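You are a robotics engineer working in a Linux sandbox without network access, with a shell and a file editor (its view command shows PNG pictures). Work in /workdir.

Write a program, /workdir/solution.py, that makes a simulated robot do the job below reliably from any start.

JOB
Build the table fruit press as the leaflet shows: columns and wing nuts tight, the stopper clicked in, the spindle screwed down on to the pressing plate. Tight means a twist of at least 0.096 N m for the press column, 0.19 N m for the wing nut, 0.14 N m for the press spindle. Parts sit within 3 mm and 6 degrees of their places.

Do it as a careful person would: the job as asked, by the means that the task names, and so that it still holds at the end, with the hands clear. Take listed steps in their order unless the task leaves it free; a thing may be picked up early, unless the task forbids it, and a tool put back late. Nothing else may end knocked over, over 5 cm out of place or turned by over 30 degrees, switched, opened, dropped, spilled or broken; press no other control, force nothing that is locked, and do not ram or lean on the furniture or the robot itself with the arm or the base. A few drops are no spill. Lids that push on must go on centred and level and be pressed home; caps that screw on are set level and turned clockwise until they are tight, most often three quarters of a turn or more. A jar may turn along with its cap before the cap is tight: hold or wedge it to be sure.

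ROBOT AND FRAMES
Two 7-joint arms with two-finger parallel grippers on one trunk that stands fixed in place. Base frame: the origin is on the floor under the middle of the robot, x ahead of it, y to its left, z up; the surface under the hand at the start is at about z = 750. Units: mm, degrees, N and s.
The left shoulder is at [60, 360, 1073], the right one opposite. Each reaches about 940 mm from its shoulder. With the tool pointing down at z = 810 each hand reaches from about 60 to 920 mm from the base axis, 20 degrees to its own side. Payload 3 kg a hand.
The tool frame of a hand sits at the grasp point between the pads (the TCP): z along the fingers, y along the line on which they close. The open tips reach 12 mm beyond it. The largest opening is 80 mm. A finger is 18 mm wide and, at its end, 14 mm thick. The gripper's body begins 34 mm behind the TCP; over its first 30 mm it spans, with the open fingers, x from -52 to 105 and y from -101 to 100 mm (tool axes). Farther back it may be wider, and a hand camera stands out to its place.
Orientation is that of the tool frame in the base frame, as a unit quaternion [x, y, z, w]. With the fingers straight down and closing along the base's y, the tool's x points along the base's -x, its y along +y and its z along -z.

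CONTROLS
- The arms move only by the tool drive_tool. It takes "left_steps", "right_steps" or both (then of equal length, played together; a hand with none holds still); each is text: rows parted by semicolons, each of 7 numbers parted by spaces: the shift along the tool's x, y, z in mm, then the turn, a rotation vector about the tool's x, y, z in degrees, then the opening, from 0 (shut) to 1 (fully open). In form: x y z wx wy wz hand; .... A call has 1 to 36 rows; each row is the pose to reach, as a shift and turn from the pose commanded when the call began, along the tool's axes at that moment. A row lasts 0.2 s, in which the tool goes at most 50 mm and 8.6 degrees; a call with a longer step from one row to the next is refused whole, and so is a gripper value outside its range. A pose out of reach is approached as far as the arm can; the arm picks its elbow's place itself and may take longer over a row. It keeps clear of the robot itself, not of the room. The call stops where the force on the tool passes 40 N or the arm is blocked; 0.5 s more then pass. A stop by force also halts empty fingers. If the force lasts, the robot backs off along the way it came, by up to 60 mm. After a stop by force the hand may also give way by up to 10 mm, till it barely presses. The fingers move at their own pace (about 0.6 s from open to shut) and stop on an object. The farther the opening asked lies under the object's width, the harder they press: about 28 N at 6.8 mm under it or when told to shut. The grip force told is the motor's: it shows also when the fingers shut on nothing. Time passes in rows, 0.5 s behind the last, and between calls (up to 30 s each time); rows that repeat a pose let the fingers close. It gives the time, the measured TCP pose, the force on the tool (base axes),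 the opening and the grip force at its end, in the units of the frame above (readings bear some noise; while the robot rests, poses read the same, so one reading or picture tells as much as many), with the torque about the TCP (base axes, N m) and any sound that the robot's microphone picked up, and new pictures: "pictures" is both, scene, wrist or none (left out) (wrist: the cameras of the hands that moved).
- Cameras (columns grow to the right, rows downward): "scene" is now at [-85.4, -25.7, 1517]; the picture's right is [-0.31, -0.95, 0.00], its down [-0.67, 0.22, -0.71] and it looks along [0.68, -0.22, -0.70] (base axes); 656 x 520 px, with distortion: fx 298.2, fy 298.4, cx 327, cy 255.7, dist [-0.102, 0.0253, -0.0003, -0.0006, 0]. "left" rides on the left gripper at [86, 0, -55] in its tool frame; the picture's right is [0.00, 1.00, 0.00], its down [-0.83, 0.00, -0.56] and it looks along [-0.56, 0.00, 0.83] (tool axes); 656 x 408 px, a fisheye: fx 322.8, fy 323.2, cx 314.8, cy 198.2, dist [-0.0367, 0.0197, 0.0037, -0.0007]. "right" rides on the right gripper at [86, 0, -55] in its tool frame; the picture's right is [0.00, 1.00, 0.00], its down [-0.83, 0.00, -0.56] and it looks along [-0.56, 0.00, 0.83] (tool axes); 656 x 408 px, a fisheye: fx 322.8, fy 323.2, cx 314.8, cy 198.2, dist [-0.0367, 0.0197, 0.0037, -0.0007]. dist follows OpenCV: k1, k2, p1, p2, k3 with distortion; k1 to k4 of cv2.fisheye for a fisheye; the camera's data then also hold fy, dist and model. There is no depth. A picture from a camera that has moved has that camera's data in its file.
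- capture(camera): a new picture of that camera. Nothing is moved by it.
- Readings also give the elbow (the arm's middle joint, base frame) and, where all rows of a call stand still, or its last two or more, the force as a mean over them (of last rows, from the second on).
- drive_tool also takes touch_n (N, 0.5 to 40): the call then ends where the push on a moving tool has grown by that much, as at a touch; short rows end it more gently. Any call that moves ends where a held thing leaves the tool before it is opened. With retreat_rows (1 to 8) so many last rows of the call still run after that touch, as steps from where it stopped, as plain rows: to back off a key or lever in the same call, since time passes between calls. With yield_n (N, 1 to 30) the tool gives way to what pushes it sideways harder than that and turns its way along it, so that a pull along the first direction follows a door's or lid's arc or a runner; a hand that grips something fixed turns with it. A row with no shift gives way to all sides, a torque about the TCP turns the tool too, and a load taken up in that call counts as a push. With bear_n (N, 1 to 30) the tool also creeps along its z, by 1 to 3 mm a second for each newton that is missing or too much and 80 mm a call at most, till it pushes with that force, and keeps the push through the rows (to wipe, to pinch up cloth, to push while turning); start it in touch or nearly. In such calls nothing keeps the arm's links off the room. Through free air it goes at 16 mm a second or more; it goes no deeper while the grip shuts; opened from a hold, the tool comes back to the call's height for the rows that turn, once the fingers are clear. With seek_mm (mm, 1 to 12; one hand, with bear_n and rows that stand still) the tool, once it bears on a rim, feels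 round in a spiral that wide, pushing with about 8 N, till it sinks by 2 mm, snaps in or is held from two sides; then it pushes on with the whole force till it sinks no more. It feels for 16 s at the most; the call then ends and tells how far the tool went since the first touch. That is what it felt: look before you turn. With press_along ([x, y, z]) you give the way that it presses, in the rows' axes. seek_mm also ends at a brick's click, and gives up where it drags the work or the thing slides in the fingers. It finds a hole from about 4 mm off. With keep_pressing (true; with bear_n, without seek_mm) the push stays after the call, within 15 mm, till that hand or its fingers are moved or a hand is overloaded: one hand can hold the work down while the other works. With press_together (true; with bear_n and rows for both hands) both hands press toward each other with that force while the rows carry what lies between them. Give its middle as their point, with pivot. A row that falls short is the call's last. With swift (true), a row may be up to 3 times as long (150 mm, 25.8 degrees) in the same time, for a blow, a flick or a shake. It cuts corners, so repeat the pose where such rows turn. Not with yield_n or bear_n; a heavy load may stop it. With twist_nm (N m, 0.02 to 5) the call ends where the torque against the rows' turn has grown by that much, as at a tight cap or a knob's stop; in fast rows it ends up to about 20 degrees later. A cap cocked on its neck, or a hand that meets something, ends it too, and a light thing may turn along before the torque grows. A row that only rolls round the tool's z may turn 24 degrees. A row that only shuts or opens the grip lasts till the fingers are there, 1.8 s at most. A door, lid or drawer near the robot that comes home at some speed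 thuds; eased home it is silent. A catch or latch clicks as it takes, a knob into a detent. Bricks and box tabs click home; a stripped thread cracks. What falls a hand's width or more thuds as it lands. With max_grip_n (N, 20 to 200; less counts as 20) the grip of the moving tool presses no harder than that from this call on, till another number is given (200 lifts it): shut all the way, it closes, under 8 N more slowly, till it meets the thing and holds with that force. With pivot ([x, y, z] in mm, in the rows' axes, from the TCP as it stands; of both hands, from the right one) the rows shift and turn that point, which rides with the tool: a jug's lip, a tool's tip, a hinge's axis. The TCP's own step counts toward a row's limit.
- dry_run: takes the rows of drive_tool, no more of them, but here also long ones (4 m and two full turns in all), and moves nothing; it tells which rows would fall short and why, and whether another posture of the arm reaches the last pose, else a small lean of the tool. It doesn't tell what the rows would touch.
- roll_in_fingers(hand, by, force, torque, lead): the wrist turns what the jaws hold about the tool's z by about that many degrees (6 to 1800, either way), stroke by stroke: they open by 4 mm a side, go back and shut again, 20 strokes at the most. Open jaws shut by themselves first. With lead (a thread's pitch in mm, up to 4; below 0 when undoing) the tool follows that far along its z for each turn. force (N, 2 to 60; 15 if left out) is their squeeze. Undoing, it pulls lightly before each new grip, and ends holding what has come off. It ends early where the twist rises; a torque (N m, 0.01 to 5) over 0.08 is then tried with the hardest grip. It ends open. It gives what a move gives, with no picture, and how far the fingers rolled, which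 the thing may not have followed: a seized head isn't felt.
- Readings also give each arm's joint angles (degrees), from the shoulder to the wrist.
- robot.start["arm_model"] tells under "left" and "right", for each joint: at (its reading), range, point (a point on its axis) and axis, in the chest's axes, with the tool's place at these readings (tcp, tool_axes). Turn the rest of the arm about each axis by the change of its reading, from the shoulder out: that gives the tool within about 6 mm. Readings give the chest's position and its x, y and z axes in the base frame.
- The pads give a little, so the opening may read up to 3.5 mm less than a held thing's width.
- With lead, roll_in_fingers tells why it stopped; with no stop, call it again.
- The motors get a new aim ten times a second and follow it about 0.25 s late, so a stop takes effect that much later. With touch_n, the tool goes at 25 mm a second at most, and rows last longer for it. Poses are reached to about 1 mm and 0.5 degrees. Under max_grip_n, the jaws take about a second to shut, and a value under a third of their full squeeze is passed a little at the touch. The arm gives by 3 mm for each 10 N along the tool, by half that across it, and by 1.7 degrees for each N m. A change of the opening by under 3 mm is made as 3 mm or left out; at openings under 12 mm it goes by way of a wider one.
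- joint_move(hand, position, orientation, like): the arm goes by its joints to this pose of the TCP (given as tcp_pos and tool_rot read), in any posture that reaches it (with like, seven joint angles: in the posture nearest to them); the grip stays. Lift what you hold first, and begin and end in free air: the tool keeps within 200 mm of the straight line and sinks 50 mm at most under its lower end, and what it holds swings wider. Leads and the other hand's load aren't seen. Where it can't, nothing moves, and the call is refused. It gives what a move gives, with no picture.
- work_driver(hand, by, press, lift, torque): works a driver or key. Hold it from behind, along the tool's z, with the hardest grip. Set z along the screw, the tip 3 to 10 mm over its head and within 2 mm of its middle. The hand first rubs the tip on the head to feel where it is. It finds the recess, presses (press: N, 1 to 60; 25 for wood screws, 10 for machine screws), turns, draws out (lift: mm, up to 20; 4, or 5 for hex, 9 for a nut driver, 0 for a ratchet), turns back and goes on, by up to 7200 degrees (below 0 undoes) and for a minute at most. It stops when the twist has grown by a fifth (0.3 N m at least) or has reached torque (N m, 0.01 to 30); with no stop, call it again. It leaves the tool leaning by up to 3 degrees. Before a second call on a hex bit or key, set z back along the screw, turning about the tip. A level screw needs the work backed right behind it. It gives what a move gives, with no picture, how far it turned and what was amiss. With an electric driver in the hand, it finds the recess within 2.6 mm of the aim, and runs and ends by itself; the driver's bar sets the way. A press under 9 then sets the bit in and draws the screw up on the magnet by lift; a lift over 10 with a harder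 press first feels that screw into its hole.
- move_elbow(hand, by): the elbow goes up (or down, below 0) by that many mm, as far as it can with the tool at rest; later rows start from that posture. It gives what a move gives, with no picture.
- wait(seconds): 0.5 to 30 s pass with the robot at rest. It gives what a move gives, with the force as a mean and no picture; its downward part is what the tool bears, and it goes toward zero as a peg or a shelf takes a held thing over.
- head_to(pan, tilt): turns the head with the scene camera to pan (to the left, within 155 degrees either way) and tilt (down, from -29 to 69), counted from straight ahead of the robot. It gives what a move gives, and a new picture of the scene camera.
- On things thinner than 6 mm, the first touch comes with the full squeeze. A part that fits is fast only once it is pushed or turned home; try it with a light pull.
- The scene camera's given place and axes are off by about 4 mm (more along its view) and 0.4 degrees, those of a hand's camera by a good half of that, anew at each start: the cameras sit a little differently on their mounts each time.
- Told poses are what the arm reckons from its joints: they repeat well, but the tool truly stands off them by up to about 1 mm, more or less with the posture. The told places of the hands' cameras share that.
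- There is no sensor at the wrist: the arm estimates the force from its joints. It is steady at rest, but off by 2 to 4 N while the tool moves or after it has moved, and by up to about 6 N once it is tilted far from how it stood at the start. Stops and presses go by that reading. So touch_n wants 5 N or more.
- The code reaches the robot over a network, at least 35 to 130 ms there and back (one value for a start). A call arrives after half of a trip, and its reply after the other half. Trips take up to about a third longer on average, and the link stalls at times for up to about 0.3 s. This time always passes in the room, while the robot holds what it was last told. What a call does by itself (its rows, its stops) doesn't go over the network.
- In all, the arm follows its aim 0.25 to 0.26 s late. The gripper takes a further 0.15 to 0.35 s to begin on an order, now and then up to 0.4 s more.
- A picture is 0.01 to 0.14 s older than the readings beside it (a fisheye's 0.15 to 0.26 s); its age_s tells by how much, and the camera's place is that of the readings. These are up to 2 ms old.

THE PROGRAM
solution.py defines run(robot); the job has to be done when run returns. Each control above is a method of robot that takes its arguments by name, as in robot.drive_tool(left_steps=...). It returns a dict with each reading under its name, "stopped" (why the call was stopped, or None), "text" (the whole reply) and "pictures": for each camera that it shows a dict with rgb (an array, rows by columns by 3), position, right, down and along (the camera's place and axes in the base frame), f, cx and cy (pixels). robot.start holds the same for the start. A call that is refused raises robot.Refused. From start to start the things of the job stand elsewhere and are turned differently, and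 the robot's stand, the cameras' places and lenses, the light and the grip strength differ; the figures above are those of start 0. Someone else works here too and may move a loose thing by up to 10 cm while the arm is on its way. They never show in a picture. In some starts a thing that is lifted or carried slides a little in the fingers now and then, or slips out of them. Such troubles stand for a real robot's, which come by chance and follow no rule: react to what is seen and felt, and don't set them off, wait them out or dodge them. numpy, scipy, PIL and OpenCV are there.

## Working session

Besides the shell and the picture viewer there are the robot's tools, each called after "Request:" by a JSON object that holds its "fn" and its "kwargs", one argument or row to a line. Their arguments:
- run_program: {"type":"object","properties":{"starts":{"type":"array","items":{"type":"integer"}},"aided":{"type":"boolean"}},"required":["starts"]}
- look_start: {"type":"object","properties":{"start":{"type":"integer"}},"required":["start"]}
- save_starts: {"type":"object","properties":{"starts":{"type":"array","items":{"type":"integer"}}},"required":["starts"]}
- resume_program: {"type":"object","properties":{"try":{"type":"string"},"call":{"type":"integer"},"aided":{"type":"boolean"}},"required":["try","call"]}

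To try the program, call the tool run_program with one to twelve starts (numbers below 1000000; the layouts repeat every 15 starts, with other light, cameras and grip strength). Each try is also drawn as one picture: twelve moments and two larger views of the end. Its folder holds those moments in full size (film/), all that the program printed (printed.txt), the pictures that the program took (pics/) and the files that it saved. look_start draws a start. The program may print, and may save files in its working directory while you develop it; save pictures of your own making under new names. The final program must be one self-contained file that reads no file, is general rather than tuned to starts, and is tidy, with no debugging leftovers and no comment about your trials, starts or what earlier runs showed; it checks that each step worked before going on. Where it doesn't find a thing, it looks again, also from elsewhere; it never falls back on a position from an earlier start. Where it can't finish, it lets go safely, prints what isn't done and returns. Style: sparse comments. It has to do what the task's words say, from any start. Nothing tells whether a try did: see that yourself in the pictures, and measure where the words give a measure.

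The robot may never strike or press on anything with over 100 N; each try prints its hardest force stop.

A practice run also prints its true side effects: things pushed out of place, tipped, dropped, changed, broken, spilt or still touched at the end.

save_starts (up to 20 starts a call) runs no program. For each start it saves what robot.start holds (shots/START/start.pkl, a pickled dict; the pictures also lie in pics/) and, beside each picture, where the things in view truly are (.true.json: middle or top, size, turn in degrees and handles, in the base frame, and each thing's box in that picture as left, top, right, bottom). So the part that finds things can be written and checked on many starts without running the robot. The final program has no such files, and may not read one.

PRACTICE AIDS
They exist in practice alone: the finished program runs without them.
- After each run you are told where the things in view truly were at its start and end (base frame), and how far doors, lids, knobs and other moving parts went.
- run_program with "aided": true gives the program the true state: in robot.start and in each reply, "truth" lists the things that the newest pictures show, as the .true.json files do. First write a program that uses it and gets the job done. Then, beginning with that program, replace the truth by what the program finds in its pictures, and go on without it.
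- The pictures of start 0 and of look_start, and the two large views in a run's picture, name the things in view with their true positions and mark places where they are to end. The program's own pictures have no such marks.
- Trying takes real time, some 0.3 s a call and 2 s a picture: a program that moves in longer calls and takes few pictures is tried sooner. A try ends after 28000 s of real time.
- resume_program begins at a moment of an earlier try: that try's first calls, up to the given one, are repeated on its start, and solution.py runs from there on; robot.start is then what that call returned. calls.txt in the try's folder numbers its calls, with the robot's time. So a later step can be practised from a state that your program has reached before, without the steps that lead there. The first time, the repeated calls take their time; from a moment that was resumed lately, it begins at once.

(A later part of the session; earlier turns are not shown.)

```bash
cd /workdir; grep -v " slat \| column \| hoop \| plate " /tmp/c.txt | grep "HIT\|==\|built\|NO LEG\|shun\|Not" | cut -c1-150; grep -n "^ *[0-9]* *[0-9.]* \(EV.* \(find\|close_in\)\|PRINT\|LEG\)" runs/019_start195/log.txt | head -14 | cut -c1-190; cat dev/lg.sh; W=190 sh dev/lg.sh 019_start195 55 100
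```

```text
== layout 4
The press is built.
== layout 6
The press is built.
== layout 7
The press is built.
== layout 11
The press is built.
== layout 12
NO LEG stopper [ 574.01 -438.08  775.54]
Not done: stopper, column, column, slat, slat, slat, slat, slat, slat, slat, slat, slat, slat, hoop, plate, bar, nut, nut, spindle
== layout 13
   HIT hand fixed3 1.1 call 25 ['transfer', 'pick', 'fingers', 'drive']
The press is built.
81:  60   80.3 EV12 close_in STOPPER 0.37 [ 497.4 -352.   769. ] t86.0 y50  
84:  61   80.3 LEG right c9.5  [ 521.3 -372.1  776.2] L4 Y140 -> spot[ 497.8 -707.2  764.1] L4 Y30 grip[ 0.   5.  31.6] w17.5 short2
100:  72  107.3 PRINT stopper: it left the fingers
111:  80  114.2 EV14 close_in STOPPER 0.35 [ 513.5 -542.3  768.9] t86.0 y44  
118:  86  123.6 EV15 close_in STOPPER 0.33 [ 512.8 -543.   768.9] t86.0 y45  
129:  92  156.6 EV16 close_in SPINDLE 0.40 [ 543.8 -594.6  769.1] t87.2 y-131  
131:  92  156.6 PRINT stopper: the spindle can not be moved
142: 100  163.8 EV17 close_in STOPPER 0.42 [ 513.3 -542.7  768.9] t86.0 y44  
153: 106  177.2 EV18 close_in SPINDLE 0.44 [ 543.9 -594.   767.6] t86.0 y-131  
155: 106  177.2 PRINT stopper: the spindle can not be moved
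166: 114  184.3 EV19 close_in STOPPER 0.44 [ 513.4 -542.5  768.9] t86.0 y44  
177: 120  197.2 EV20 close_in SPINDLE 0.45 [ 543.9 -594.   767.7] t86.0 y-131  
179: 120  197.2 PRINT stopper: the spindle can not be moved
190: 128  204.5 EV21 close_in STOPPER 0.41 [ 513.3 -542.9  768.9] t86.0 y44  
#!/bin/sh
# lg.sh RUN from to  (call numbers)
awk -v a=${2:-0} -v b=${3:-99999} '$1>=a && $1<=b' runs/$1/log.txt | grep -v "\.capture\|every row is in reach\|stops so far" | sed 's/stopped in row \([0-9]*\) ([a-z]* hand): the /STOP\1 /; s/force on the tool changed by as much as was asked.*/touch/; s/torque grew by the amount asked.*/twist/; s/  */ /g; s/\[ /[/g; s/\. / /g; s/\.\]/]/g; s/-0 /0 /g' | cut -c1-${W:-170}
 56 77.9 .r travel/go n10 [489.9 -377.3 880.2] L0 Y30 g80.1 F [-1 -1 -0] T-0.16 q [32, 1, -35, 150, 1, 28, -33] 
 59 80.3 .r travel/go n8 [531.1 -383.5 881.2] L0 Y135 g80.1 F [-1 0 -1] T0.03 q [22, 7, -25, 142, 6, 30, -142] 
 60 80.3 EV12 close_in STOPPER 0.37 [497.4 -352 769 ] t86.0 y50 
 60 80.3 > plan stopper
 61 80.3 LEG right c9.5 [521.3 -372.1 776.2] L4 Y140 -> spot[497.8 -707.2 764.1] L4 Y30 grip[0 5 31.6] w17.5 short2
 61 80.3 > pick stopper
 63 97.5 .r travel/go n5 [519.6 -370.5 810.9] L4 Y140 g29.0 F [0 0 -1] T-0.11 q [24, 17, -21, 146, 13, 14, -150] 
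 64 97.5 EV13 fit:pick STOPPER 0.00 [497.3 -352 769 ] t86.0 y50 d[-0.1 0 0 ] r[0 0 0.4] 
 64 97.5 still True
 65 98.4 .r pick/lower_round n1 [519.6 -370.5 800.2] L4 Y140 g29.0 F [0 -1 2] T-0.04 q [22, 19, -19, 145, 15, 13, -151] 
 66 100.2 .r lower_round/feel n6 [522.3 -371.9 775.9] L4 Y140 g29.0 F [-1 -1 1] T0.13 q [18, 23, -15, 144, 18, 10, -153] 
 67 101.3 .r lower_round/feel n3 [522.2 -372.3 774.9] L4 Y140 g29.0 F [0 -1 0] T0.10 q [18, 23, -15, 144, 18, 10, -153] STOP3 touch
 68 102.1 .r pick/lower_round n1 [522.2 -372.2 774.9] L4 Y140 g29.0 F [0 -1 0] T0.10 q [18, 23, -15, 144, 18, 10, -153] 
 69 103.6 .r pick/fingers n2 [522.2 -372 775.5] L4 Y140 g16.4 F [0 0 -1] T0.04 q [18, 23, -15, 144, 18, 10, -153] 
 70 104.6 .r transfer/pick n2 [521.9 -372.6 799.3] L4 Y140 g16.4 F [0 -1 -2] T-0.09 q [21, 19, -18, 145, 14, 13, -150] 
 70 104.6 > put
 72 107.3 .r travel/go n18 [503.1 -628 897.2] L3 Y56 g0.0 F [-1 1 -0] T0.05 q [14, 15, -44, 133, 13, 37, -96] STOP11 held thing left the tool; the commanded pose is now the measured one thud
 72 107.3 PRINT stopper: it left the fingers
 73 108.7 .r free_hand/fingers n2 [503 -627.6 897.5] L3 Y56 g14.0 F [-1 1 -0] T-0.04 q [14, 15, -44, 133, 13, 37, -96] 
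 74 110.1 .r free_hand/back_off n4 [503.9 -626.8 932.8] L3 Y56 g14.0 F [0 -1 -1] T-0.19 q [17, 9, -47, 132, 7, 41, -91] 
 74 110.1 > advance stopper
 74 110.1 > find stopper
 76 111.8 .r travel/go n5 [491.1 -635.7 887.2] L0 Y45 g80.1 F [0 0 -0] T-0.02 q [12, 15, -44, 134, 18, 35, -90] 
 79 114.2 .r travel/go n8 [496.8 -594 887.5] L0 Y-60 g80.1 F [-1 0 -1] T-0.04 q [38, 21, -64, 136, 32, 37, 8] 
 80 114.2 EV14 close_in STOPPER 0.35 [513.5 -542.3 768.9] t86.0 y44 
 82 119.6 .r travel/go n16 [550.1 -569.4 880.1] L0 Y150 g80.1 F [-1 -1 0] T-0.06 q [2, 16, -24, 130, 11, 34, -181] 
 85 123.6 .r travel/go n16 [534.2 -530.9 880.4] L0 Y-105 g80.1 F [1 -2 -0] T-0.04 q [50, 30, -68, 133, 44, 43, 54] 
 86 123.6 EV15 close_in STOPPER 0.33 [512.8 -543 768.9] t86.0 y45 
 86 123.6 > plan stopper
 86 123.6 > clear_round stopper
 86 123.6 > set_aside spindle
 86 123.6 > find spindle
 88 154.3 .r travel/go n3 [520.7 -544.3 880.4] L0 Y-105 g80.1 F [-1 1 -0] T-0.05 q [50, 30, -69, 135, 45, 42, 51] 
 91 156.6 .r travel/go n8 [486.9 -569 880.6] L0 Y0 g80.1 F [0 0 -1] T-0.07 q [32, 13, -56, 141, 20, 32, -41] 
 92 156.6 EV16 close_in SPINDLE 0.40 [543.8 -594.6 769.1] t87.2 y-131 
 92 156.6 > plan spindle
 92 156.6 PRINT stopper: the spindle can not be moved
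 93 158.4 .r free_hand/fingers n2 [487 -569 880.6] L0 Y0 g80.1 F [0 0 -1] T-0.07 q [32, 13, -56, 141, 20, 32, -40] 
 94 159.8 .r free_hand/back_off n4 [487 -569.1 915.3] L0 Y0 g80.1 F [0 0 -2] T-0.08 q [37, 5, -63, 141, 8, 36, -31] 
 94 159.8 > advance stopper
 94 159.8 > find stopper
 96 161.5 .r travel/go n5 [499.8 -556.4 880.3] L0 Y0 g80.1 F [0 -1 -0] T-0.05 q [34, 15, -56, 140, 22, 33, -40] 
 99 163.8 .r travel/go n8 [533.4 -582.2 880.2] L0 Y105 g80.1 F [-1 1 1] T-0.10 q [9, 16, -33, 132, 15, 34, -141] 
 100 163.8 EV17 close_in STOPPER 0.42 [513.3 -542.7 768.9] t86.0 y44 
 100 163.8 > plan stopper
 100 163.8 > clear_round stopper
 100 163.8 > set_aside spindle
 100 163.8 > find spindle
```

```bash
cd /workdir && grep -n "^ *[0-9]* *[0-9.]* \(EV.* \(find\|close_in\)\|PRINT\|LEG\)" runs/019_start200/log.txt | sed -n '18,50p' | cut -c1-190; grep -n "find nut" runs/019_start200/log.txt
```

```text
640: 382  506.2 LEG right c1.6  [ 910.  -512.3  848.4] L23 Y162 -> seat[ 730.8 -159.5  872.5] L22 Y60 grip[ 1.1  0.  86.8] w27.8 short0
678: 402  527.5 LEG right c12.0 R [ 879.1 -262.1  787. ] L24 Y92 -> spot[ 681.2 -545.9  777.1] L22 Y-0 grip[   0.  -101.1   15.8] w30.0 short0
709: 422  552.6 EV94 close_in BAR 0.66 [ 779.7 -547.1  761.3] t0.0 y-90  
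712: 423  552.6 LEG right c0.2  [ 779.7 -547.1  777.3] L0 Y-0 -> seat[ 730.8 -160.9  910.7] L0 Y90 grip[ 0.  0. 16.] w30.0 short0
750: 445  583.6 EV99 close_in NUT 0.37 [ 602.7 -482.9  761.3] t0.0 y-25  
753: 446  583.6 LEG right c0.2  [ 602.7 -482.9  775. ] L0 Y-25 -> seat[ 730.6 -266.4  933.1] L0 Y-0 grip[ 0.   0.  13.7] w16.1 short0
833: 510  698.3 EV104 close_in NUT 0.26 [ 584.5 -381.1  758.3] t94.3 y-97  
840: 516  733.1 EV105 close_in NUT 0.30 [ 584.1 -381.2  758. ] t92.7 y-97  
843: 517  733.1 LEG right c10.5 R [ 569.2 -379.7  764.3] L10 Y-7 -> spot[ 643.4 -550.3  780.9] L59 Y-78 grip[ 2.   6.7 14.7] w38.4 short4
856: 526  775.1 PRINT nut: the fingers did not shut on it
867: 534  781.3 EV107 close_in NUT 0.27 [ 535.9 -511.5  741.5] t90.1 y113  
874: 540  812.7 EV108 close_in NUT 0.19 [ 554.5 -637.1  757.1] t124.0 y-90  
913: 578  874.0 EV109 find NUT 0.10 [792.5 -74.4 784.3] t124.0 y88  
922: 586  911.3 EV110 close_in NUT 0.14 [735.9  72.4 785.1] t99.4 y-93  
929: 592  946.7 EV111 close_in NUT 0.16 [890.1 -98.2 774.1] t124.0 y-36  
936: 598  982.2 EV112 close_in NUT 0.31 [ 691.  -291.5  792.7] t90.8 y-92  
943: 604 1015.8 EV113 close_in NUT 0.23 [ 809.4 -181.9  879.1] t127.6 y-69  
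950: 610 1052.0 EV114 close_in NUT 0.19 [ 693.8 -163.3  805.2] t90.0 y102  
993: 652 1118.5 EV115 find NUT 0.19 [1063.1 -738.3  757.5] t90.0 y135  
994: 652 1118.5 EV116 close_in NUT 0.00 None  
995: 652 1118.5 EV117 close_in NUT 0.00 None  
996: 652 1118.5 EV118 close_in NUT 0.00 None  
1001: 655 1152.8 LEG right c14.0 R [ 540.8 -637.1  755.5] L34 Y0 -> spot[ 642.4 -550.   779.5] L56 Y-90 grip[ 0.   6.3 12.3] w38.4 short4
1008: 658 1155.8 PRINT nut: it is no longer where it was
1019: 666 1162.6 EV120 close_in NUT 0.18 [ 553.8 -680.4  756.6] t118.1 y-121  
1028: 674 1206.1 EV121 close_in NUT 0.16 [ 535.8 -707.6    0. ] t0.0 y-79  
1067: 712 1266.5 EV122 find NUT 0.17 [1130.1 -297.2  768.6] t139.3 y159  
1068: 712 1266.5 EV123 close_in NUT 0.00 None  
1069: 712 1266.5 EV124 close_in NUT 0.00 None  
1070: 712 1266.5 EV125 close_in NUT 0.00 None  
1081: 722 1301.6 EV126 close_in NUT 0.16 [ 544.1 -535.5  770.9] t137.7 y-104  
1088: 728 1332.0 EV127 close_in NUT 0.09 [ 559.  -728.   757.5] t85.2 y90  
1127: 766 1396.6 EV128 find NUT 0.20 [1031.5 -288.   763.8] t119.4 y-171  
743: 439  577.8 > find nut
826: 504  693.5 > find nut
860: 528  777.4 > find nut
1012: 660 1158.2 > find nut
1135: 768 1417.9 > find nut
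```

```bash
cd /workdir/dev && python3 ev.py 019_start195 17:110:2 019_start200 105:40:4 106:40:1 107:60:1 && W=200 sh -c "cd ..; sh dev/lg.sh 019_start200 516 530"; grep -n "stopper" /tmp/c.txt | sed -n '1,30p' | cut -c1-170
```

```text
 516 733.1 EV105 close_in NUT 0.30 [584.1 -381.2 758 ] t92.7 y-97 
 516 733.1 > plan nut
 517 733.1 LEG right c10.5 R [569.2 -379.7 764.3] L10 Y-7 -> spot[643.4 -550.3 780.9] L59 Y-78 grip[2 6.7 14.7] w38.4 short4
 517 733.1 > pick nut
 519 766.6 .r travel/go n14 [562.3 -379.1 798.8] L10 Y-7 g50.0 F [-1 -4 -2] T0.12 q [20, 24, -16, 140, 33, 8, -20] 
 520 766.6 EV106 fit:pick NUT 0.00 [584.1 -381.3 758 ] t92.7 y-97 d[0 0 0] r[0 0 -0.6] 
 520 766.6 still True
 521 767.5 .r pick/lower_round n1 [565.2 -378.7 787.7] L10 Y-7 g50.0 F [-1 -2 -1] T0.10 q [18, 26, -14, 138, 35, 7, -21] 
 522 769.3 .r lower_round/feel n6 [569.7 -379.8 763.8] L10 Y-7 g50.0 F [-1 -3 -2] T0.12 q [14, 30, -10, 136, 37, 4, -23] 
 523 770.3 .r lower_round/feel n3 [569.7 -379.8 763.8] L10 Y-7 g50.0 F [-1 -2 -2] T0.04 q [14, 30, -10, 136, 37, 4, -23] STOP3 touch
 524 771.1 .r pick/lower_round n1 [569.6 -379.6 765.1] L10 Y-7 g50.0 F [-1 -2 -2] T0.03 q [14, 30, -10, 136, 36, 4, -23] 
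 525 772.9 .r pick/fingers n2 [571.2 -378.8 769.5] L11 Y-7 g15.3 F [-2 -1 8] T0.18 q [14, 29, -10, 136, 36, 5, -23] 
 526 775.1 .r pick/fingers n2 [571 -378.9 769.8] L11 Y-7 g50.3 F [-3 -4 -3] T0.12 q [14, 29, -10, 136, 36, 5, -23] 
 526 775.1 PRINT nut: the fingers did not shut on it
 527 776.0 .r free_hand/fingers n2 [571.1 -378.9 769.8] L10 Y-7 g50.3 F [-3 -4 -2] T0.13 q [14, 29, -10, 136, 36, 5, -23] 
 528 777.4 .r free_hand/back_off n4 [562.9 -378.5 798.7] L10 Y-7 g50.3 F [0 -2 -3] T0.04 q [20, 24, -16, 140, 33, 7, -19] 
 528 777.4 > advance nut
 528 777.4 > find nut
 530 779.0 .r travel/go n5 [549.1 -374 868.4] L0 Y-15 g79.9 F [1 -2 -1] T-0.02 q [35, 13, -35, 139, 15, 30, 2] thud 
2:  42 stopper l c10.1   [ 521 -144  776] lean 4 yaw-211 -> spot[569 256 764] lean 4 yaw -60 grip[-0.  5. 32.] o12 15.3s
3:  65 stopper l c4.8   [568 258 765] lean26 yaw -60 -> seat[ 550 -209  813] lean60 yaw-180 grip[ 0.  7. 33.] o12 0.5s
33:  54 stopper r c9.0   [ 776 -580  764] lean 4 yaw  38 -> spot[ 694 -499  776] lean 4 yaw -30 grip[-0.  5. 32.] o12 122.8s
34:  75 stopper r c5.2   [ 695 -500  779] lean33 yaw 150 -> seat[ 567 -108  814] lean53 yaw   0 grip[-0.  8. 34.] o12 4.2s
59:  54 stopper r c10.7   [ 719 -272  778] lean19 yaw -81 -> spot[ 497 -555  766] lean19 yaw  30 grip[ 0.  7. 31.] o12 13.4s
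60:  76 stopper r c4.7   [ 495 -557  767] lean41 yaw  30 -> seat[566 -59 814] lean45 yaw   0 grip[-0.  8. 34.] o12 0.6s
90:  46 stopper r c10.6 R [ 580 -547  764] lean 4 yaw  48 -> spot[ 570 -491  776] lean 4 yaw -30 grip[-0.  7. 14.] o11 13.2s
91:  66 stopper r c6.1   [ 591 -503  777] lean26 yaw 150 -> seat[ 551 -106  817] lean60 yaw 150 grip[ 0.  7. 38.] o12 0.5s
115:NO LEG stopper [ 574.01 -438.08  775.54]
116:stopper: no hand gets at it
117:Stopped: the stopper could not be mounted
118:Not done: stopper, column, column, slat, slat, slat, slat, slat, slat, slat, slat, slat, slat, hoop, plate, bar, nut, nut, spindle
121:  42 stopper l c5.4   [506  50 763] lean50 yaw-104 -> seat[607  -6 819] lean38 yaw -81 grip[ 1.  4. 39.] o12 0.8s
```

View /tmp/ev.png

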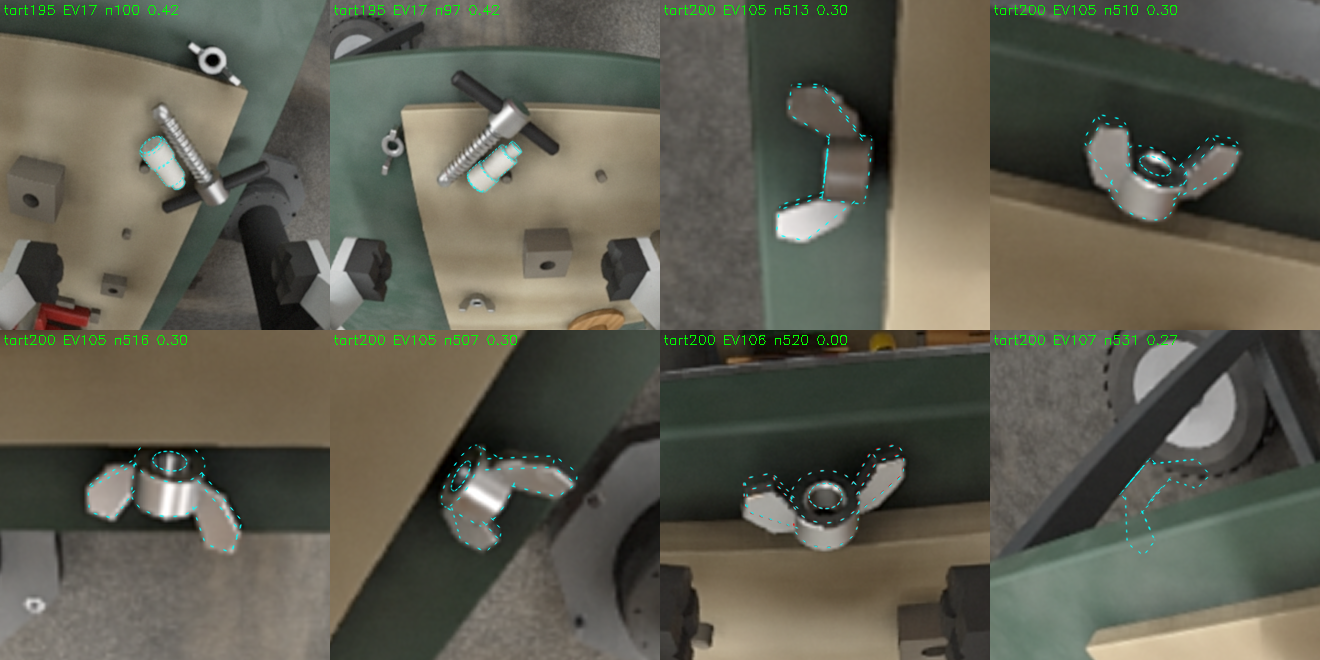

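```bash
cd /workdir && for r in 015_start35 016_start50 018_start65 018_start80 019_start200 019_start215; do echo == $r; awk '/(find|close_in) NUT.*t(8[0-9]|9[0-9]|1[0-9][0-9])\./{f=1} f&&/NUT|LEG|lower_round|pick\/|PRINT|put|enter|let_go/{print; n++} n>13{exit}' runs/$r/log.txt | sed 's/  */ /g' | cut -c1-170; done
```

```text
== 015_start35
 492 649.7 EV106 find NUT 0.33 [ 583.5 -378.7 758.4] t93.9 y-97 
 493 649.7 LEG right c10.5 R [ 568.6 -377.3 764.4] L11 Y-7 -> spot[ 642.5 -549.4 781. ] L59 Y-79 grip[ 2.1 6.6 14.6] w38.4 short4
 496 681.7 EV107 fit:pick NUT 0.00 [ 583.9 -379.5 758.4] t93.9 y-98 d[ 0.3 -0.8 0. ] r[ 0. 0. -1.8] 
 497 682.6 .r pick/lower_round n1 [ 563.9 -377.6 788. ] L11 Y-8 g50.8 F [2. 0. 1.] T0.04 q [-3, -2, 9] 
 498 684.3 .r lower_round/feel n6 [ 569.5 -377.4 764.9] L12 Y-8 g50.8 F [ 2. -1. 0.] T-0.13 q [-3, -2, 9] 
 499 685.5 .r lower_round/feel n3 [ 569.2 -377.4 764. ] L11 Y-8 g50.8 F [ 1. -2. 2.] T-0.06 q [-3, -2, 9] stopped in row 3 (right hand): the force on the tool changed by 
 500 686.2 .r pick/lower_round n1 [ 569.3 -377.4 764. ] L12 Y-8 g50.8 F [ 2. -2. 1.] T-0.08 q [-3, -2, 9] 
 501 688.1 .r pick/fingers n2 [ 569.1 -377.4 764.5] L11 Y-8 g37.1 F [ 3. -1. -1.] T-0.12 q [-3, -2, 9] 
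 502 689.0 > put
 505 693.0 EV108 see_load NUT 0.09 [ 642.4 -549.4 775. ] t24.0 y-151 d[0. 0. 0.] r[0. 0. 0.] 
 505 693.0 > enter
 506 694.0 .r put/enter n1 [ 642.7 -550. 786.9] L59 Y-79 g37.1 F [ 2. -0. -1.] T0.22 q [-4, 42, 32] 
 507 695.2 .r enter/feel n5 [ 643.1 -550. 780.5] L59 Y-79 g37.1 F [ 4. -2. -1.] T0.44 q [-4, 42, 32] stopped in row 4 (right hand): the force on the tool changed by as mu
 507 695.2 < enter True left -0.4
== 016_start50
== 018_start65
 469 608.1 EV102 find NUT 0.36 [ 583.7 -380.4 760.2] t100.9 y-96 
 470 608.1 LEG right c11.6 R [ 567.9 -379.5 766. ] L33 Y-6 -> spot[ 614. -404.2 781.6] L44 Y10 grip[ 2.5 8.3 14.5] w38.4 short6
 473 641.8 EV103 fit:pick NUT 0.00 [ 584.1 -380.7 760.2] t100.9 y-97 d[ 0.4 -0.3 0. ] r[ 0. 0. -0.2] 
 474 642.7 .r pick/lower_round n1 [ 555. -378.8 786.4] L33 Y-7 g49.8 F [ 0. -1. -0.] T0.19 q [-65, 132, -71] 
 475 644.5 .r lower_round/feel n6 [ 568.6 -379.3 765.3] L33 Y-7 g49.8 F [ 0. -0. 2.] T0.24 q [-63, 134, -71] 
 476 645.7 .r lower_round/feel n3 [ 568.4 -378.9 765.2] L33 Y-7 g49.8 F [ 1. -0. 3.] T0.31 q [-63, 134, -71] stopped in row 3 (right hand): the force on the tool changed 
 477 646.4 .r pick/lower_round n1 [ 568.5 -379. 765.2] L33 Y-7 g49.8 F [ 1. -0. 3.] T0.31 q [-63, 134, -71] 
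 478 647.8 .r pick/fingers n2 [ 568.5 -379.1 765.8] L33 Y-7 g37.0 F [ 1. -2. 2.] T0.35 q [-63, 134, -71] 
 479 648.8 > put
 481 651.2 PRINT nut: the right arm did not get there
 481 651.2 PRINT nut, while laying it down: there is no room for it
 483 654.1 .r let_go/fingers n2 [ 618. -401.1 805.9] L37 Y9 g50.2 F [ 2. -1. -4.] T-0.12 q [-68, 46, -39] 
 484 655.5 .r let_go/back_off n4 [ 638.7 -395.4 832.5] L38 Y9 g50.2 F [ 2. -3. -3.] T-0.09 q [-69, 44, -37] 
 492 662.3 EV104 find NUT 0.41 [ 618.6 -402.8 761.6] t0.5 y-58 
== 018_start80
 516 735.5 EV107 find NUT 0.27 [ 582.9 -381.3 758. ] t93.2 y-98 
 517 735.5 LEG right c10.0 R [ 567.3 -379.2 765.9] L26 Y-8 -> spot[ 613.3 -403.8 782.2] L44 Y15 grip[ 2.2 8.5 15.3] w38.4 short6
 520 769.0 EV108 fit:pick NUT 0.00 [ 582.9 -381.3 758. ] t93.2 y-99 d[-0. -0. 0.] r[ 0. -0. -1.1] 
 521 770.0 .r pick/lower_round n1 [ 557.3 -377.7 787.2] L25 Y-9 g50.0 F [-0. 0. -0.] T0.15 q [-3, 9, 2] 
 522 771.9 .r lower_round/feel n6 [ 567. -378.1 766.4] L25 Y-9 g50.0 F [ 2. -0. 1.] T0.13 q [-2, 8, 2] 
 523 773.1 .r lower_round/feel n3 [ 566.7 -377.8 764.8] L25 Y-9 g50.0 F [ 2. -1. 0.] T0.19 q [-2, 8, 2] stopped in row 3 (right hand): the force on the tool changed by as
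 524 774.0 .r pick/lower_round n1 [ 566.8 -377.9 764.8] L26 Y-9 g50.0 F [ 2. -1. 1.] T0.18 q [-2, 8, 2] 
 525 775.3 .r pick/fingers n2 [ 566.4 -378. 765. ] L26 Y-9 g2.9 F [ 0. -0. 3.] T0.07 q [-2, 8, 2] stopped in row 1 (right hand): the force on the tool passed its limit at
 526 777.1 .r pick/fingers n2 [ 566.4 -377.9 765. ] L26 Y-9 g50.7 F [1. 0. 1.] T0.07 q [-2, 8, 2] 
 526 777.1 PRINT nut: the fingers did not shut on it
 534 784.3 EV109 find NUT 0.16 [ 690.3 -487.5 791.6] t88.4 y180 
 543 806.3 EV110 find NUT 0.19 [ 585.6 -377.3 764.2] t74.3 y-21 
 581 858.7 EV111 find NUT 0.14 [1017.2 152.8 761.9] t124.0 y58 
 581 858.7 EV112 find NUT 0.00 None 
== 019_start200
 510 698.3 EV104 close_in NUT 0.26 [ 584.5 -381.1 758.3] t94.3 y-97 
 516 733.1 EV105 close_in NUT 0.30 [ 584.1 -381.2 758. ] t92.7 y-97 
 517 733.1 LEG right c10.5 R [ 569.2 -379.7 764.3] L10 Y-7 -> spot[ 643.4 -550.3 780.9] L59 Y-78 grip[ 2. 6.7 14.7] w38.4 short4
 520 766.6 EV106 fit:pick NUT 0.00 [ 584.1 -381.3 758. ] t92.7 y-97 d[ 0. -0. 0.] r[ 0. 0. -0.6] 
 521 767.5 .r pick/lower_round n1 [ 565.2 -378.7 787.7] L10 Y-7 g50.0 F [-1. -2. -1.] T0.10 q [18, 26, -14, 138, 35, 7, -21] 
 522 769.3 .r lower_round/feel n6 [ 569.7 -379.8 763.8] L10 Y-7 g50.0 F [-1. -3. -2.] T0.12 q [14, 30, -10, 136, 37, 4, -23] 
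 523 770.3 .r lower_round/feel n3 [ 569.7 -379.8 763.8] L10 Y-7 g50.0 F [-1. -2. -2.] T0.04 q [14, 30, -10, 136, 37, 4, -23] stopped in row 3 (right hand): the force on t
 524 771.1 .r pick/lower_round n1 [ 569.6 -379.6 765.1] L10 Y-7 g50.0 F [-1. -2. -2.] T0.03 q [14, 30, -10, 136, 36, 4, -23] 
 525 772.9 .r pick/fingers n2 [ 571.2 -378.8 769.5] L11 Y-7 g15.3 F [-2. -1. 8.] T0.18 q [14, 29, -10, 136, 36, 5, -23] 
 526 775.1 .r pick/fingers n2 [ 571. -378.9 769.8] L11 Y-7 g50.3 F [-3. -4. -3.] T0.12 q [14, 29, -10, 136, 36, 5, -23] 
 526 775.1 PRINT nut: the fingers did not shut on it
 534 781.3 EV107 close_in NUT 0.27 [ 535.9 -511.5 741.5] t90.1 y113 
 540 812.7 EV108 close_in NUT 0.19 [ 554.5 -637.1 757.1] t124.0 y-90 
 578 874.0 EV109 find NUT 0.10 [792.5 -74.4 784.3] t124.0 y88 
== 019_start215
 573 791.1 EV108 close_in NUT 0.34 [ 585.2 -378.6 759. ] t94.9 y-97 
 574 791.1 LEG right c10.5 R [ 570.2 -377.3 764.7] L12 Y-7 -> spot[ 645.3 -547.9 781.4] L59 Y-79 grip[ 2.1 6.6 14.5] w38.4 short4
 577 823.6 EV109 fit:pick NUT 0.00 [ 585.7 -378.7 759. ] t94.9 y-97 d[ 0.5 -0. 0. ] r[ 0. 0. -0.2] 
 578 824.6 .r pick/lower_round n1 [ 565.5 -376.8 788. ] L12 Y-7 g49.9 F [ 0. -2. -2.] T0.02 q [1, 24, -2, 142, 3, 1, 3] 
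 579 826.4 .r lower_round/feel n6 [ 570.7 -377.3 765. ] L12 Y-7 g49.9 F [ 1. -1. -0.] T-0.05 q [1, 29, -2, 139, 3, -1, 3] 
 580 827.5 .r lower_round/feel n3 [ 570.7 -377.2 764.6] L12 Y-7 g49.9 F [ 2. -0. -1.] T-0.06 q [1, 29, -2, 139, 3, -1, 3] stopped in row 3 (right hand): the force on the 
 581 828.3 .r pick/lower_round n1 [ 570.7 -377.2 764.6] L12 Y-7 g49.9 F [ 1. -0. -1.] T-0.07 q [1, 29, -2, 139, 3, -1, 3] 
 582 830.2 .r pick/fingers n2 [ 570.5 -377.3 765. ] L12 Y-7 g37.4 F [ 0. -1. -2.] T-0.09 q [1, 29, -2, 139, 3, -1, 3] 
 583 831.2 > put
 586 835.4 EV110 see_load NUT 0.09 [ 645.1 -547.4 774.1] t23.7 y-151 d[0. 0. 0.] r[0. 0. 0.] 
 586 835.4 > enter
 587 836.4 .r put/enter n1 [ 645.1 -548. 786.9] L59 Y-79 g37.4 F [ 2. -1. -1.] T0.08 q [-26, 62, -6, 69, 44, 97, 33] 
 588 837.8 .r enter/feel n5 [ 645.5 -548.1 780.2] L59 Y-79 g37.4 F [ 1. -0. -3.] T0.05 q [-26, 63, -6, 68, 43, 97, 33] stopped in row 4 (right hand): the force on the too
 588 837.8 < enter True left -1.5
```

```bash
cd /workdir; ls; wc -l src/*.py; cat src/10_motion.py
```

```text
build.sh
dev
m_left.png
m_right.png
m_scene.png
mk.sh
pics
runs
shots
solution.py
src
src_ctx6
src_ctx7a
src_ctx8a
src_ctx9a
src_run015
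src_run016
src_run018
src_run019
start0
v.png
v2.png
v3.png
   287 src/10_motion.py
   144 src/20_shapes.py
   339 src/30_vision.py
   266 src/35_world.py
   280 src/40_plan.py
   636 src/50_job.py
  1952 total
"""Builds the table fruit press in the order of its leaflet."""
import collections
import functools
import itertools

import cv2
import numpy as np
from scipy.ndimage import gaussian_filter1d
from scipy.spatial.transform import Rotation

X, Y, Z = np.eye(3)
DOWN = np.diag([-1.0, 1.0, -1.0])
norm, inverse = np.linalg.norm, np.linalg.inv


class Trouble(Exception):
    """A step went wrong and may be tried again after a new look."""


class Dropped(Trouble):
    """The part left the fingers."""


# ---------------------------------------------------------------- geometry

def turn(axis, degrees):
    return Rotation.from_rotvec(np.multiply(axis, degrees), degrees=True).as_matrix()


def rotvec(matrix):
    return Rotation.from_matrix(matrix).as_rotvec(degrees=True)


def dot(a, b):
    return (a * b).sum(-1)


def unit(vectors):
    return vectors / np.maximum(norm(vectors, axis=-1, keepdims=True), 1e-9)


def best_of(scored):
    return max(scored, key=lambda one: one[0])


def frame(at=(0, 0, 0), rot=np.eye(3)):
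    pose = np.eye(4)
    pose[:3, :3], pose[:3, 3] = rot, at
    return pose


def carry(pose, points):
    """Points given in a pose's frame, or in that of each of many poses."""
    if pose.ndim > 2:
        return points @ pose[:, :3, :3].transpose(0, 2, 1) + pose[:, None, :3, 3]
    return np.asarray(points, float) @ pose[:3, :3].T + pose[:3, 3]


def nudge(change):
    return frame(change[:3], turn(change[3:], 1))


def spun(pose, axis, degrees, about=(0, 0, 0)):
    """A pose turned about a line that is given in its own frame."""
    return pose @ frame(about, turn(axis, degrees)) @ frame(np.negative(about))


def moved(pose, shift):
    return frame(pose[:3, 3] + shift, pose[:3, :3])


def at_height(pose, z):
    return moved(pose, (z - pose[2, 3]) * Z)


def heading(degrees):
    return turn(Z, degrees)[:, 0]


def bearing(vector):
    return np.degrees(np.arctan2(vector[1], vector[0]))


def wrap(degrees, period=360):
    return (degrees + period / 2) % period - period / 2


def between(a, b):
    """The shortest rotation from direction a to direction b, as a rotation vector."""
    axis = np.cross(a, b)
    return axis * np.degrees(np.arctan2(norm(axis), np.dot(a, b))) / max(norm(axis), 1e-12)


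def tilt(pose):
    return norm(between(pose[:3, 2], Z))


def downward(pose):
    return -pose[2, :3]


def upright(at, yaw):
    return frame(at, turn(Z, yaw) @ DOWN)


# ---------------------------------------------------------------- arms

READY = np.array([0.0, 20, 0, 90, 0, 70, 0])
GIRTH = np.array([30, 30, 46, 52, 57, 36, 36, 57, 57])


def links(tool, wrist, forearm, left):
    """The middles of balls, with the radii GIRTH, that stand for the arm from the flange to the forearm."""
    y, z, at = np.moveaxis(tool[..., :3, 1:], -1, 0)
    return np.stack([at - 130 * z + 60 * y, at - 130 * z - 60 * y, at - 207 * z, wrist, wrist + 82 * left,
                     *[wrist - back * forearm + aside * left for back, aside in ((85, 80), (155, 80), (215, 0), (300, 0))]], -2)


class Arm:
    """One arm. Rows count from the commanded pose, so that pose is tracked as `aim`.

    `load` is the part in the fingers, `hold` its pose in the tool's frame, `lens` the camera's mounting error.
    `shunned` are tool poses that went wrong.
    """

    def __init__(self, robot, side):
        self.robot, self.side = robot, side
        self.model = {key: np.array(value) for key, value in robot.start['arm_model'][side].items()}
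        self.chest = frame(robot.start['chest position'], np.transpose(robot.start['chest axes']))
        self.shoulder, self.mirror = carry(self.chest, self.model['point'][0]), np.sign(self.model['axis'][0, 2])
        self.mid_roll = -self.mirror * self.model['range'][6].mean()
        self.home = upright((380, np.copysign(540, self.shoulder[1]), 1100), 0)
        self.load = self.hold = self.first_hold = self.grasp = None
        self.lens, self.clicked, self.shunned = np.eye(4), False, []
        self.read(robot.start)
        self.aim, self.opening = self.pose, self.gap

    def read(self, reply):
        side = self.side
        self.pose = frame(reply[side + '_tcp_pos'], Rotation.from_quat(reply[side + '_tool_rot']).as_matrix())
        self.gap, self.time = reply[side + '_finger_gap'], reply['time']
        self.joints, self.twist = np.array(reply[side + '_joint angles']), reply[side + '_ft_torque'][2]
        self.stopped = reply['stopped'] or ''
        self.clicked |= any(sound in str(reply.get('heard')) for sound in ('snap', 'click'))

    def view(self):
        return View(self.robot.capture(camera=self.side)['pictures'][self.side], self.lens, self.gap)

    def chain(self, joints):
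        """The tool's pose at these joint angles, and for each joint a point on its axis and that axis."""
        pose, points, axes = self.chest, [], []
        for change, point, axis in zip(joints - self.model['at'], self.model['point'], self.model['axis']):
            points.append(carry(pose, point))
            axes.append(pose[:3, :3] @ axis)
            pose = spun(pose, axis, change, point)
        return pose @ frame(self.model['tcp'], self.model['tool_axes'].T), np.array(points), np.array(axes)

    def follow(self, joints, poses):
        """How the arm takes a way, with the least motion of its joints: their angles and the links at each pose."""
        tool, points, axes = self.chain(joints)
        for pose in poses:
            slopes = np.c_[np.radians(np.cross(axes, tool[:3, 3] - points)), axes]
            lack = np.r_[(pose - tool)[:3, 3], rotvec(pose[:3, :3] @ tool[:3, :3].T)]
            joints = joints + slopes @ np.linalg.solve(slopes.T @ slopes + 0.005 * np.eye(6), lack)
            tool, points, axes = self.chain(joints)
            yield joints, links(tool, points[4], self.mirror * axes[4], axes[5])

    def posture(self, poses):
        """With the elbow up: the wrist's distance, its outward bend, its roll from the middle, and the links."""
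        x, y, z, at = np.moveaxis(poses[..., :3, :], -1, 0)
        hub = at - 207 * z - self.shoulder
        wrist = hub - 88 * unit(hub - dot(hub, z)[..., None] * z)
        far, out = norm(wrist, axis=-1), unit(wrist * [1, 1, 0])

        def sloping(angle):
            return out * np.cos(angle)[..., None] + Z * np.sin(angle)[..., None]

        slope = np.arctan2(wrist[..., 2], dot(wrist, out))
        slope -= np.arccos(np.clip((far ** 2 + 393 ** 2 - 327 ** 2) / (786 * far), -1, 1))
        bend = np.degrees(np.arcsin(np.clip(dot(z, sloping(slope + np.radians(78))), -1, 1)))
        forearm = sloping(np.maximum(slope - np.radians(12), np.arctan2(z[..., 2], dot(z, out)) + np.radians(15)))
        roll = wrap(np.degrees(np.arctan2(-dot(forearm, y), -dot(forearm, x))) - self.mid_roll)
        left = unit(np.cross(forearm, z))
        wrist = self.shoulder + hub - 88 * np.cross(z, left)
        return far, bend, roll, links(poses, wrist, sloping(slope - np.radians(12)), left)

    def in_reach(self, pose):
        return moved(pose, 1.1 * max(0, self.posture(pose)[0] - 713) * unit((self.shoulder - pose[:3, 3]) * [1, 1, 0]))

    def split(self, pose):
        """Place, lean and yaw of a pose, the yaw wound as the wrist has to wind it."""
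        lean = between(-Z, pose[:3, 2])
        yaw = bearing(-(turn(lean, 1).T @ pose[:3, 0]))
        wound = bearing(pose[:3, 3] - self.shoulder) + self.mid_roll + self.posture(pose)[2]
        return np.r_[pose[:3, 3], lean, wound + wrap(yaw - wound)]

    def steps(self, start, goals, step, degrees):
        poses, old = [], self.split(start)
        for goal in goals:
            new = self.split(goal)
            change = new - old
            count = max(1, int(np.ceil(max(norm(change[:3]) / step, norm(change[3:]) / degrees) - 1e-6)))
            states = [old + change * k / count for k in range(1, count + 1)]
            poses += [frame(state[:3], turn(state[3:6], 1) @ turn(Z, state[6]) @ DOWN) for state in states]
            old = new
        return poses

    def rows(self, poses, openings):
        lines, spin = [], np.zeros(3)
        for pose, opening in zip(poses, openings):
            step = inverse(self.aim) @ pose
            short = rotvec(step[:3, :3])
            spin = min(short, short * (1 - 360 / max(norm(short), 1e-9)), key=lambda v: norm(v - spin))
            lines.append(' '.join('%.3f' % v for v in (*step[:3, 3], *spin, np.clip(opening / 80, 0, 1))))
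        return {self.side + '_steps': ';'.join(lines)}

    def can_pass(self, goals):
        poses = self.steps(self.aim, goals, 150, 25)
        poses = poses if len(poses) <= 36 else self.steps(self.aim, goals, 300, 50)
        try:
            return 'fall short' not in self.robot.dry_run(**self.rows(poses, [self.opening] * len(poses)))['text']
        except self.robot.Refused:
            return True

    def check_load(self):
        if self.load and self.opening == 0 and ('left the tool' in self.stopped or self.gap < 0.4 * self.grasp.width):
            raise Dropped('it left the fingers')

    def drive(self, poses, openings, slack=4, **options):
        """Plays rows; tells whether the last one was reached."""
        if len(poses) > 36:
            return all(self.drive(poses[rows], openings[rows], slack, **options) for rows in (np.s_[:30], np.s_[30:]))
        self.read(self.robot.drive_tool(**self.rows(poses, openings), **options))
        self.opening = openings[-1]
        miss = inverse(poses[-1]) @ self.pose
        reached = not self.stopped and max(norm(miss[:3, 3]), norm(rotvec(miss[:3, :3]))) < slack
        if 'on the row' in self.stopped and 'touch_n' in options:
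            start, way = self.aim[:3, 3], unit(poses[-1][:3, 3] - self.aim[:3, 3])
            self.aim = moved(self.aim, way * dot(self.pose[:3, 3] - start, way))
        else:
            self.aim = poses[-1] if reached else self.pose
        self.check_load()
        return reached

    def move(self, goal, step=20, rest=0, **options):
        poses = self.steps(self.aim, [goal], step, 7) + [goal] * rest
        return self.drive(poses, [self.opening] * len(poses), **options)

    def shift(self, by, **options):
        return self.move(moved(self.aim, by), **options)

    def feel(self, by, newtons=6, step=4.5):
        """A guarded straight move; tells whether it touched."""
        return not self.shift(by, step=step, touch_n=newtons)

    def align(self, goal, point=(0, 0, 0)):
        """Goes to a pose, and on by what a point that rides with the tool then lacks."""
        self.move(goal, step=15)
        miss = carry(goal, point) - carry(self.pose, point)
        if norm(miss[:2]) > 0.8:
            self.shift(miss * [1, 1, 0])

    def fingers(self, opening):
        self.drive([self.aim] * 2, [opening] * 2, np.inf)

    def bear(self, newtons, **options):
        along = [float(v) for v in self.aim[:3, :3].T @ -Z]
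        still = self.rows([self.aim] * 4, [self.opening] * 4)
        self.read(self.robot.drive_tool(**still, bear_n=newtons, press_along=along, **options))
        self.aim = self.pose if self.stopped else at_height(self.aim, self.pose[2, 3] - 0.3 * newtons)
        self.check_load()

    def rolled(self, start, degrees, sink, rate):
        """Rows that turn about the tool's own axis, clockwise from above when it points down."""
        count = int(np.ceil(abs(degrees) / rate))
        return [start @ frame(Z * sink * k / count, turn(Z, degrees * k / count)) for k in range(1, count + 1)]

    def elbow_is_up(self):
        return abs(self.chain(self.joints)[2][3, 2]) < 0.5 + norm(self.pose[:2, 2])

    def unwind(self):
        """Goes by the joints into a plain posture high over the table: the way out of a wound-up arm."""
        self.move(self.in_reach(at_height(self.aim, max(self.aim[2, 3], 1080))), step=40)
        self.read(self.robot.joint_move(hand=self.side, position=self.chain(READY)[0][:3, 3].tolist(),
                                        orientation=[0, 1, 0, 0], like=READY.tolist()))
        self.aim = self.pose
        self.check_load()
```

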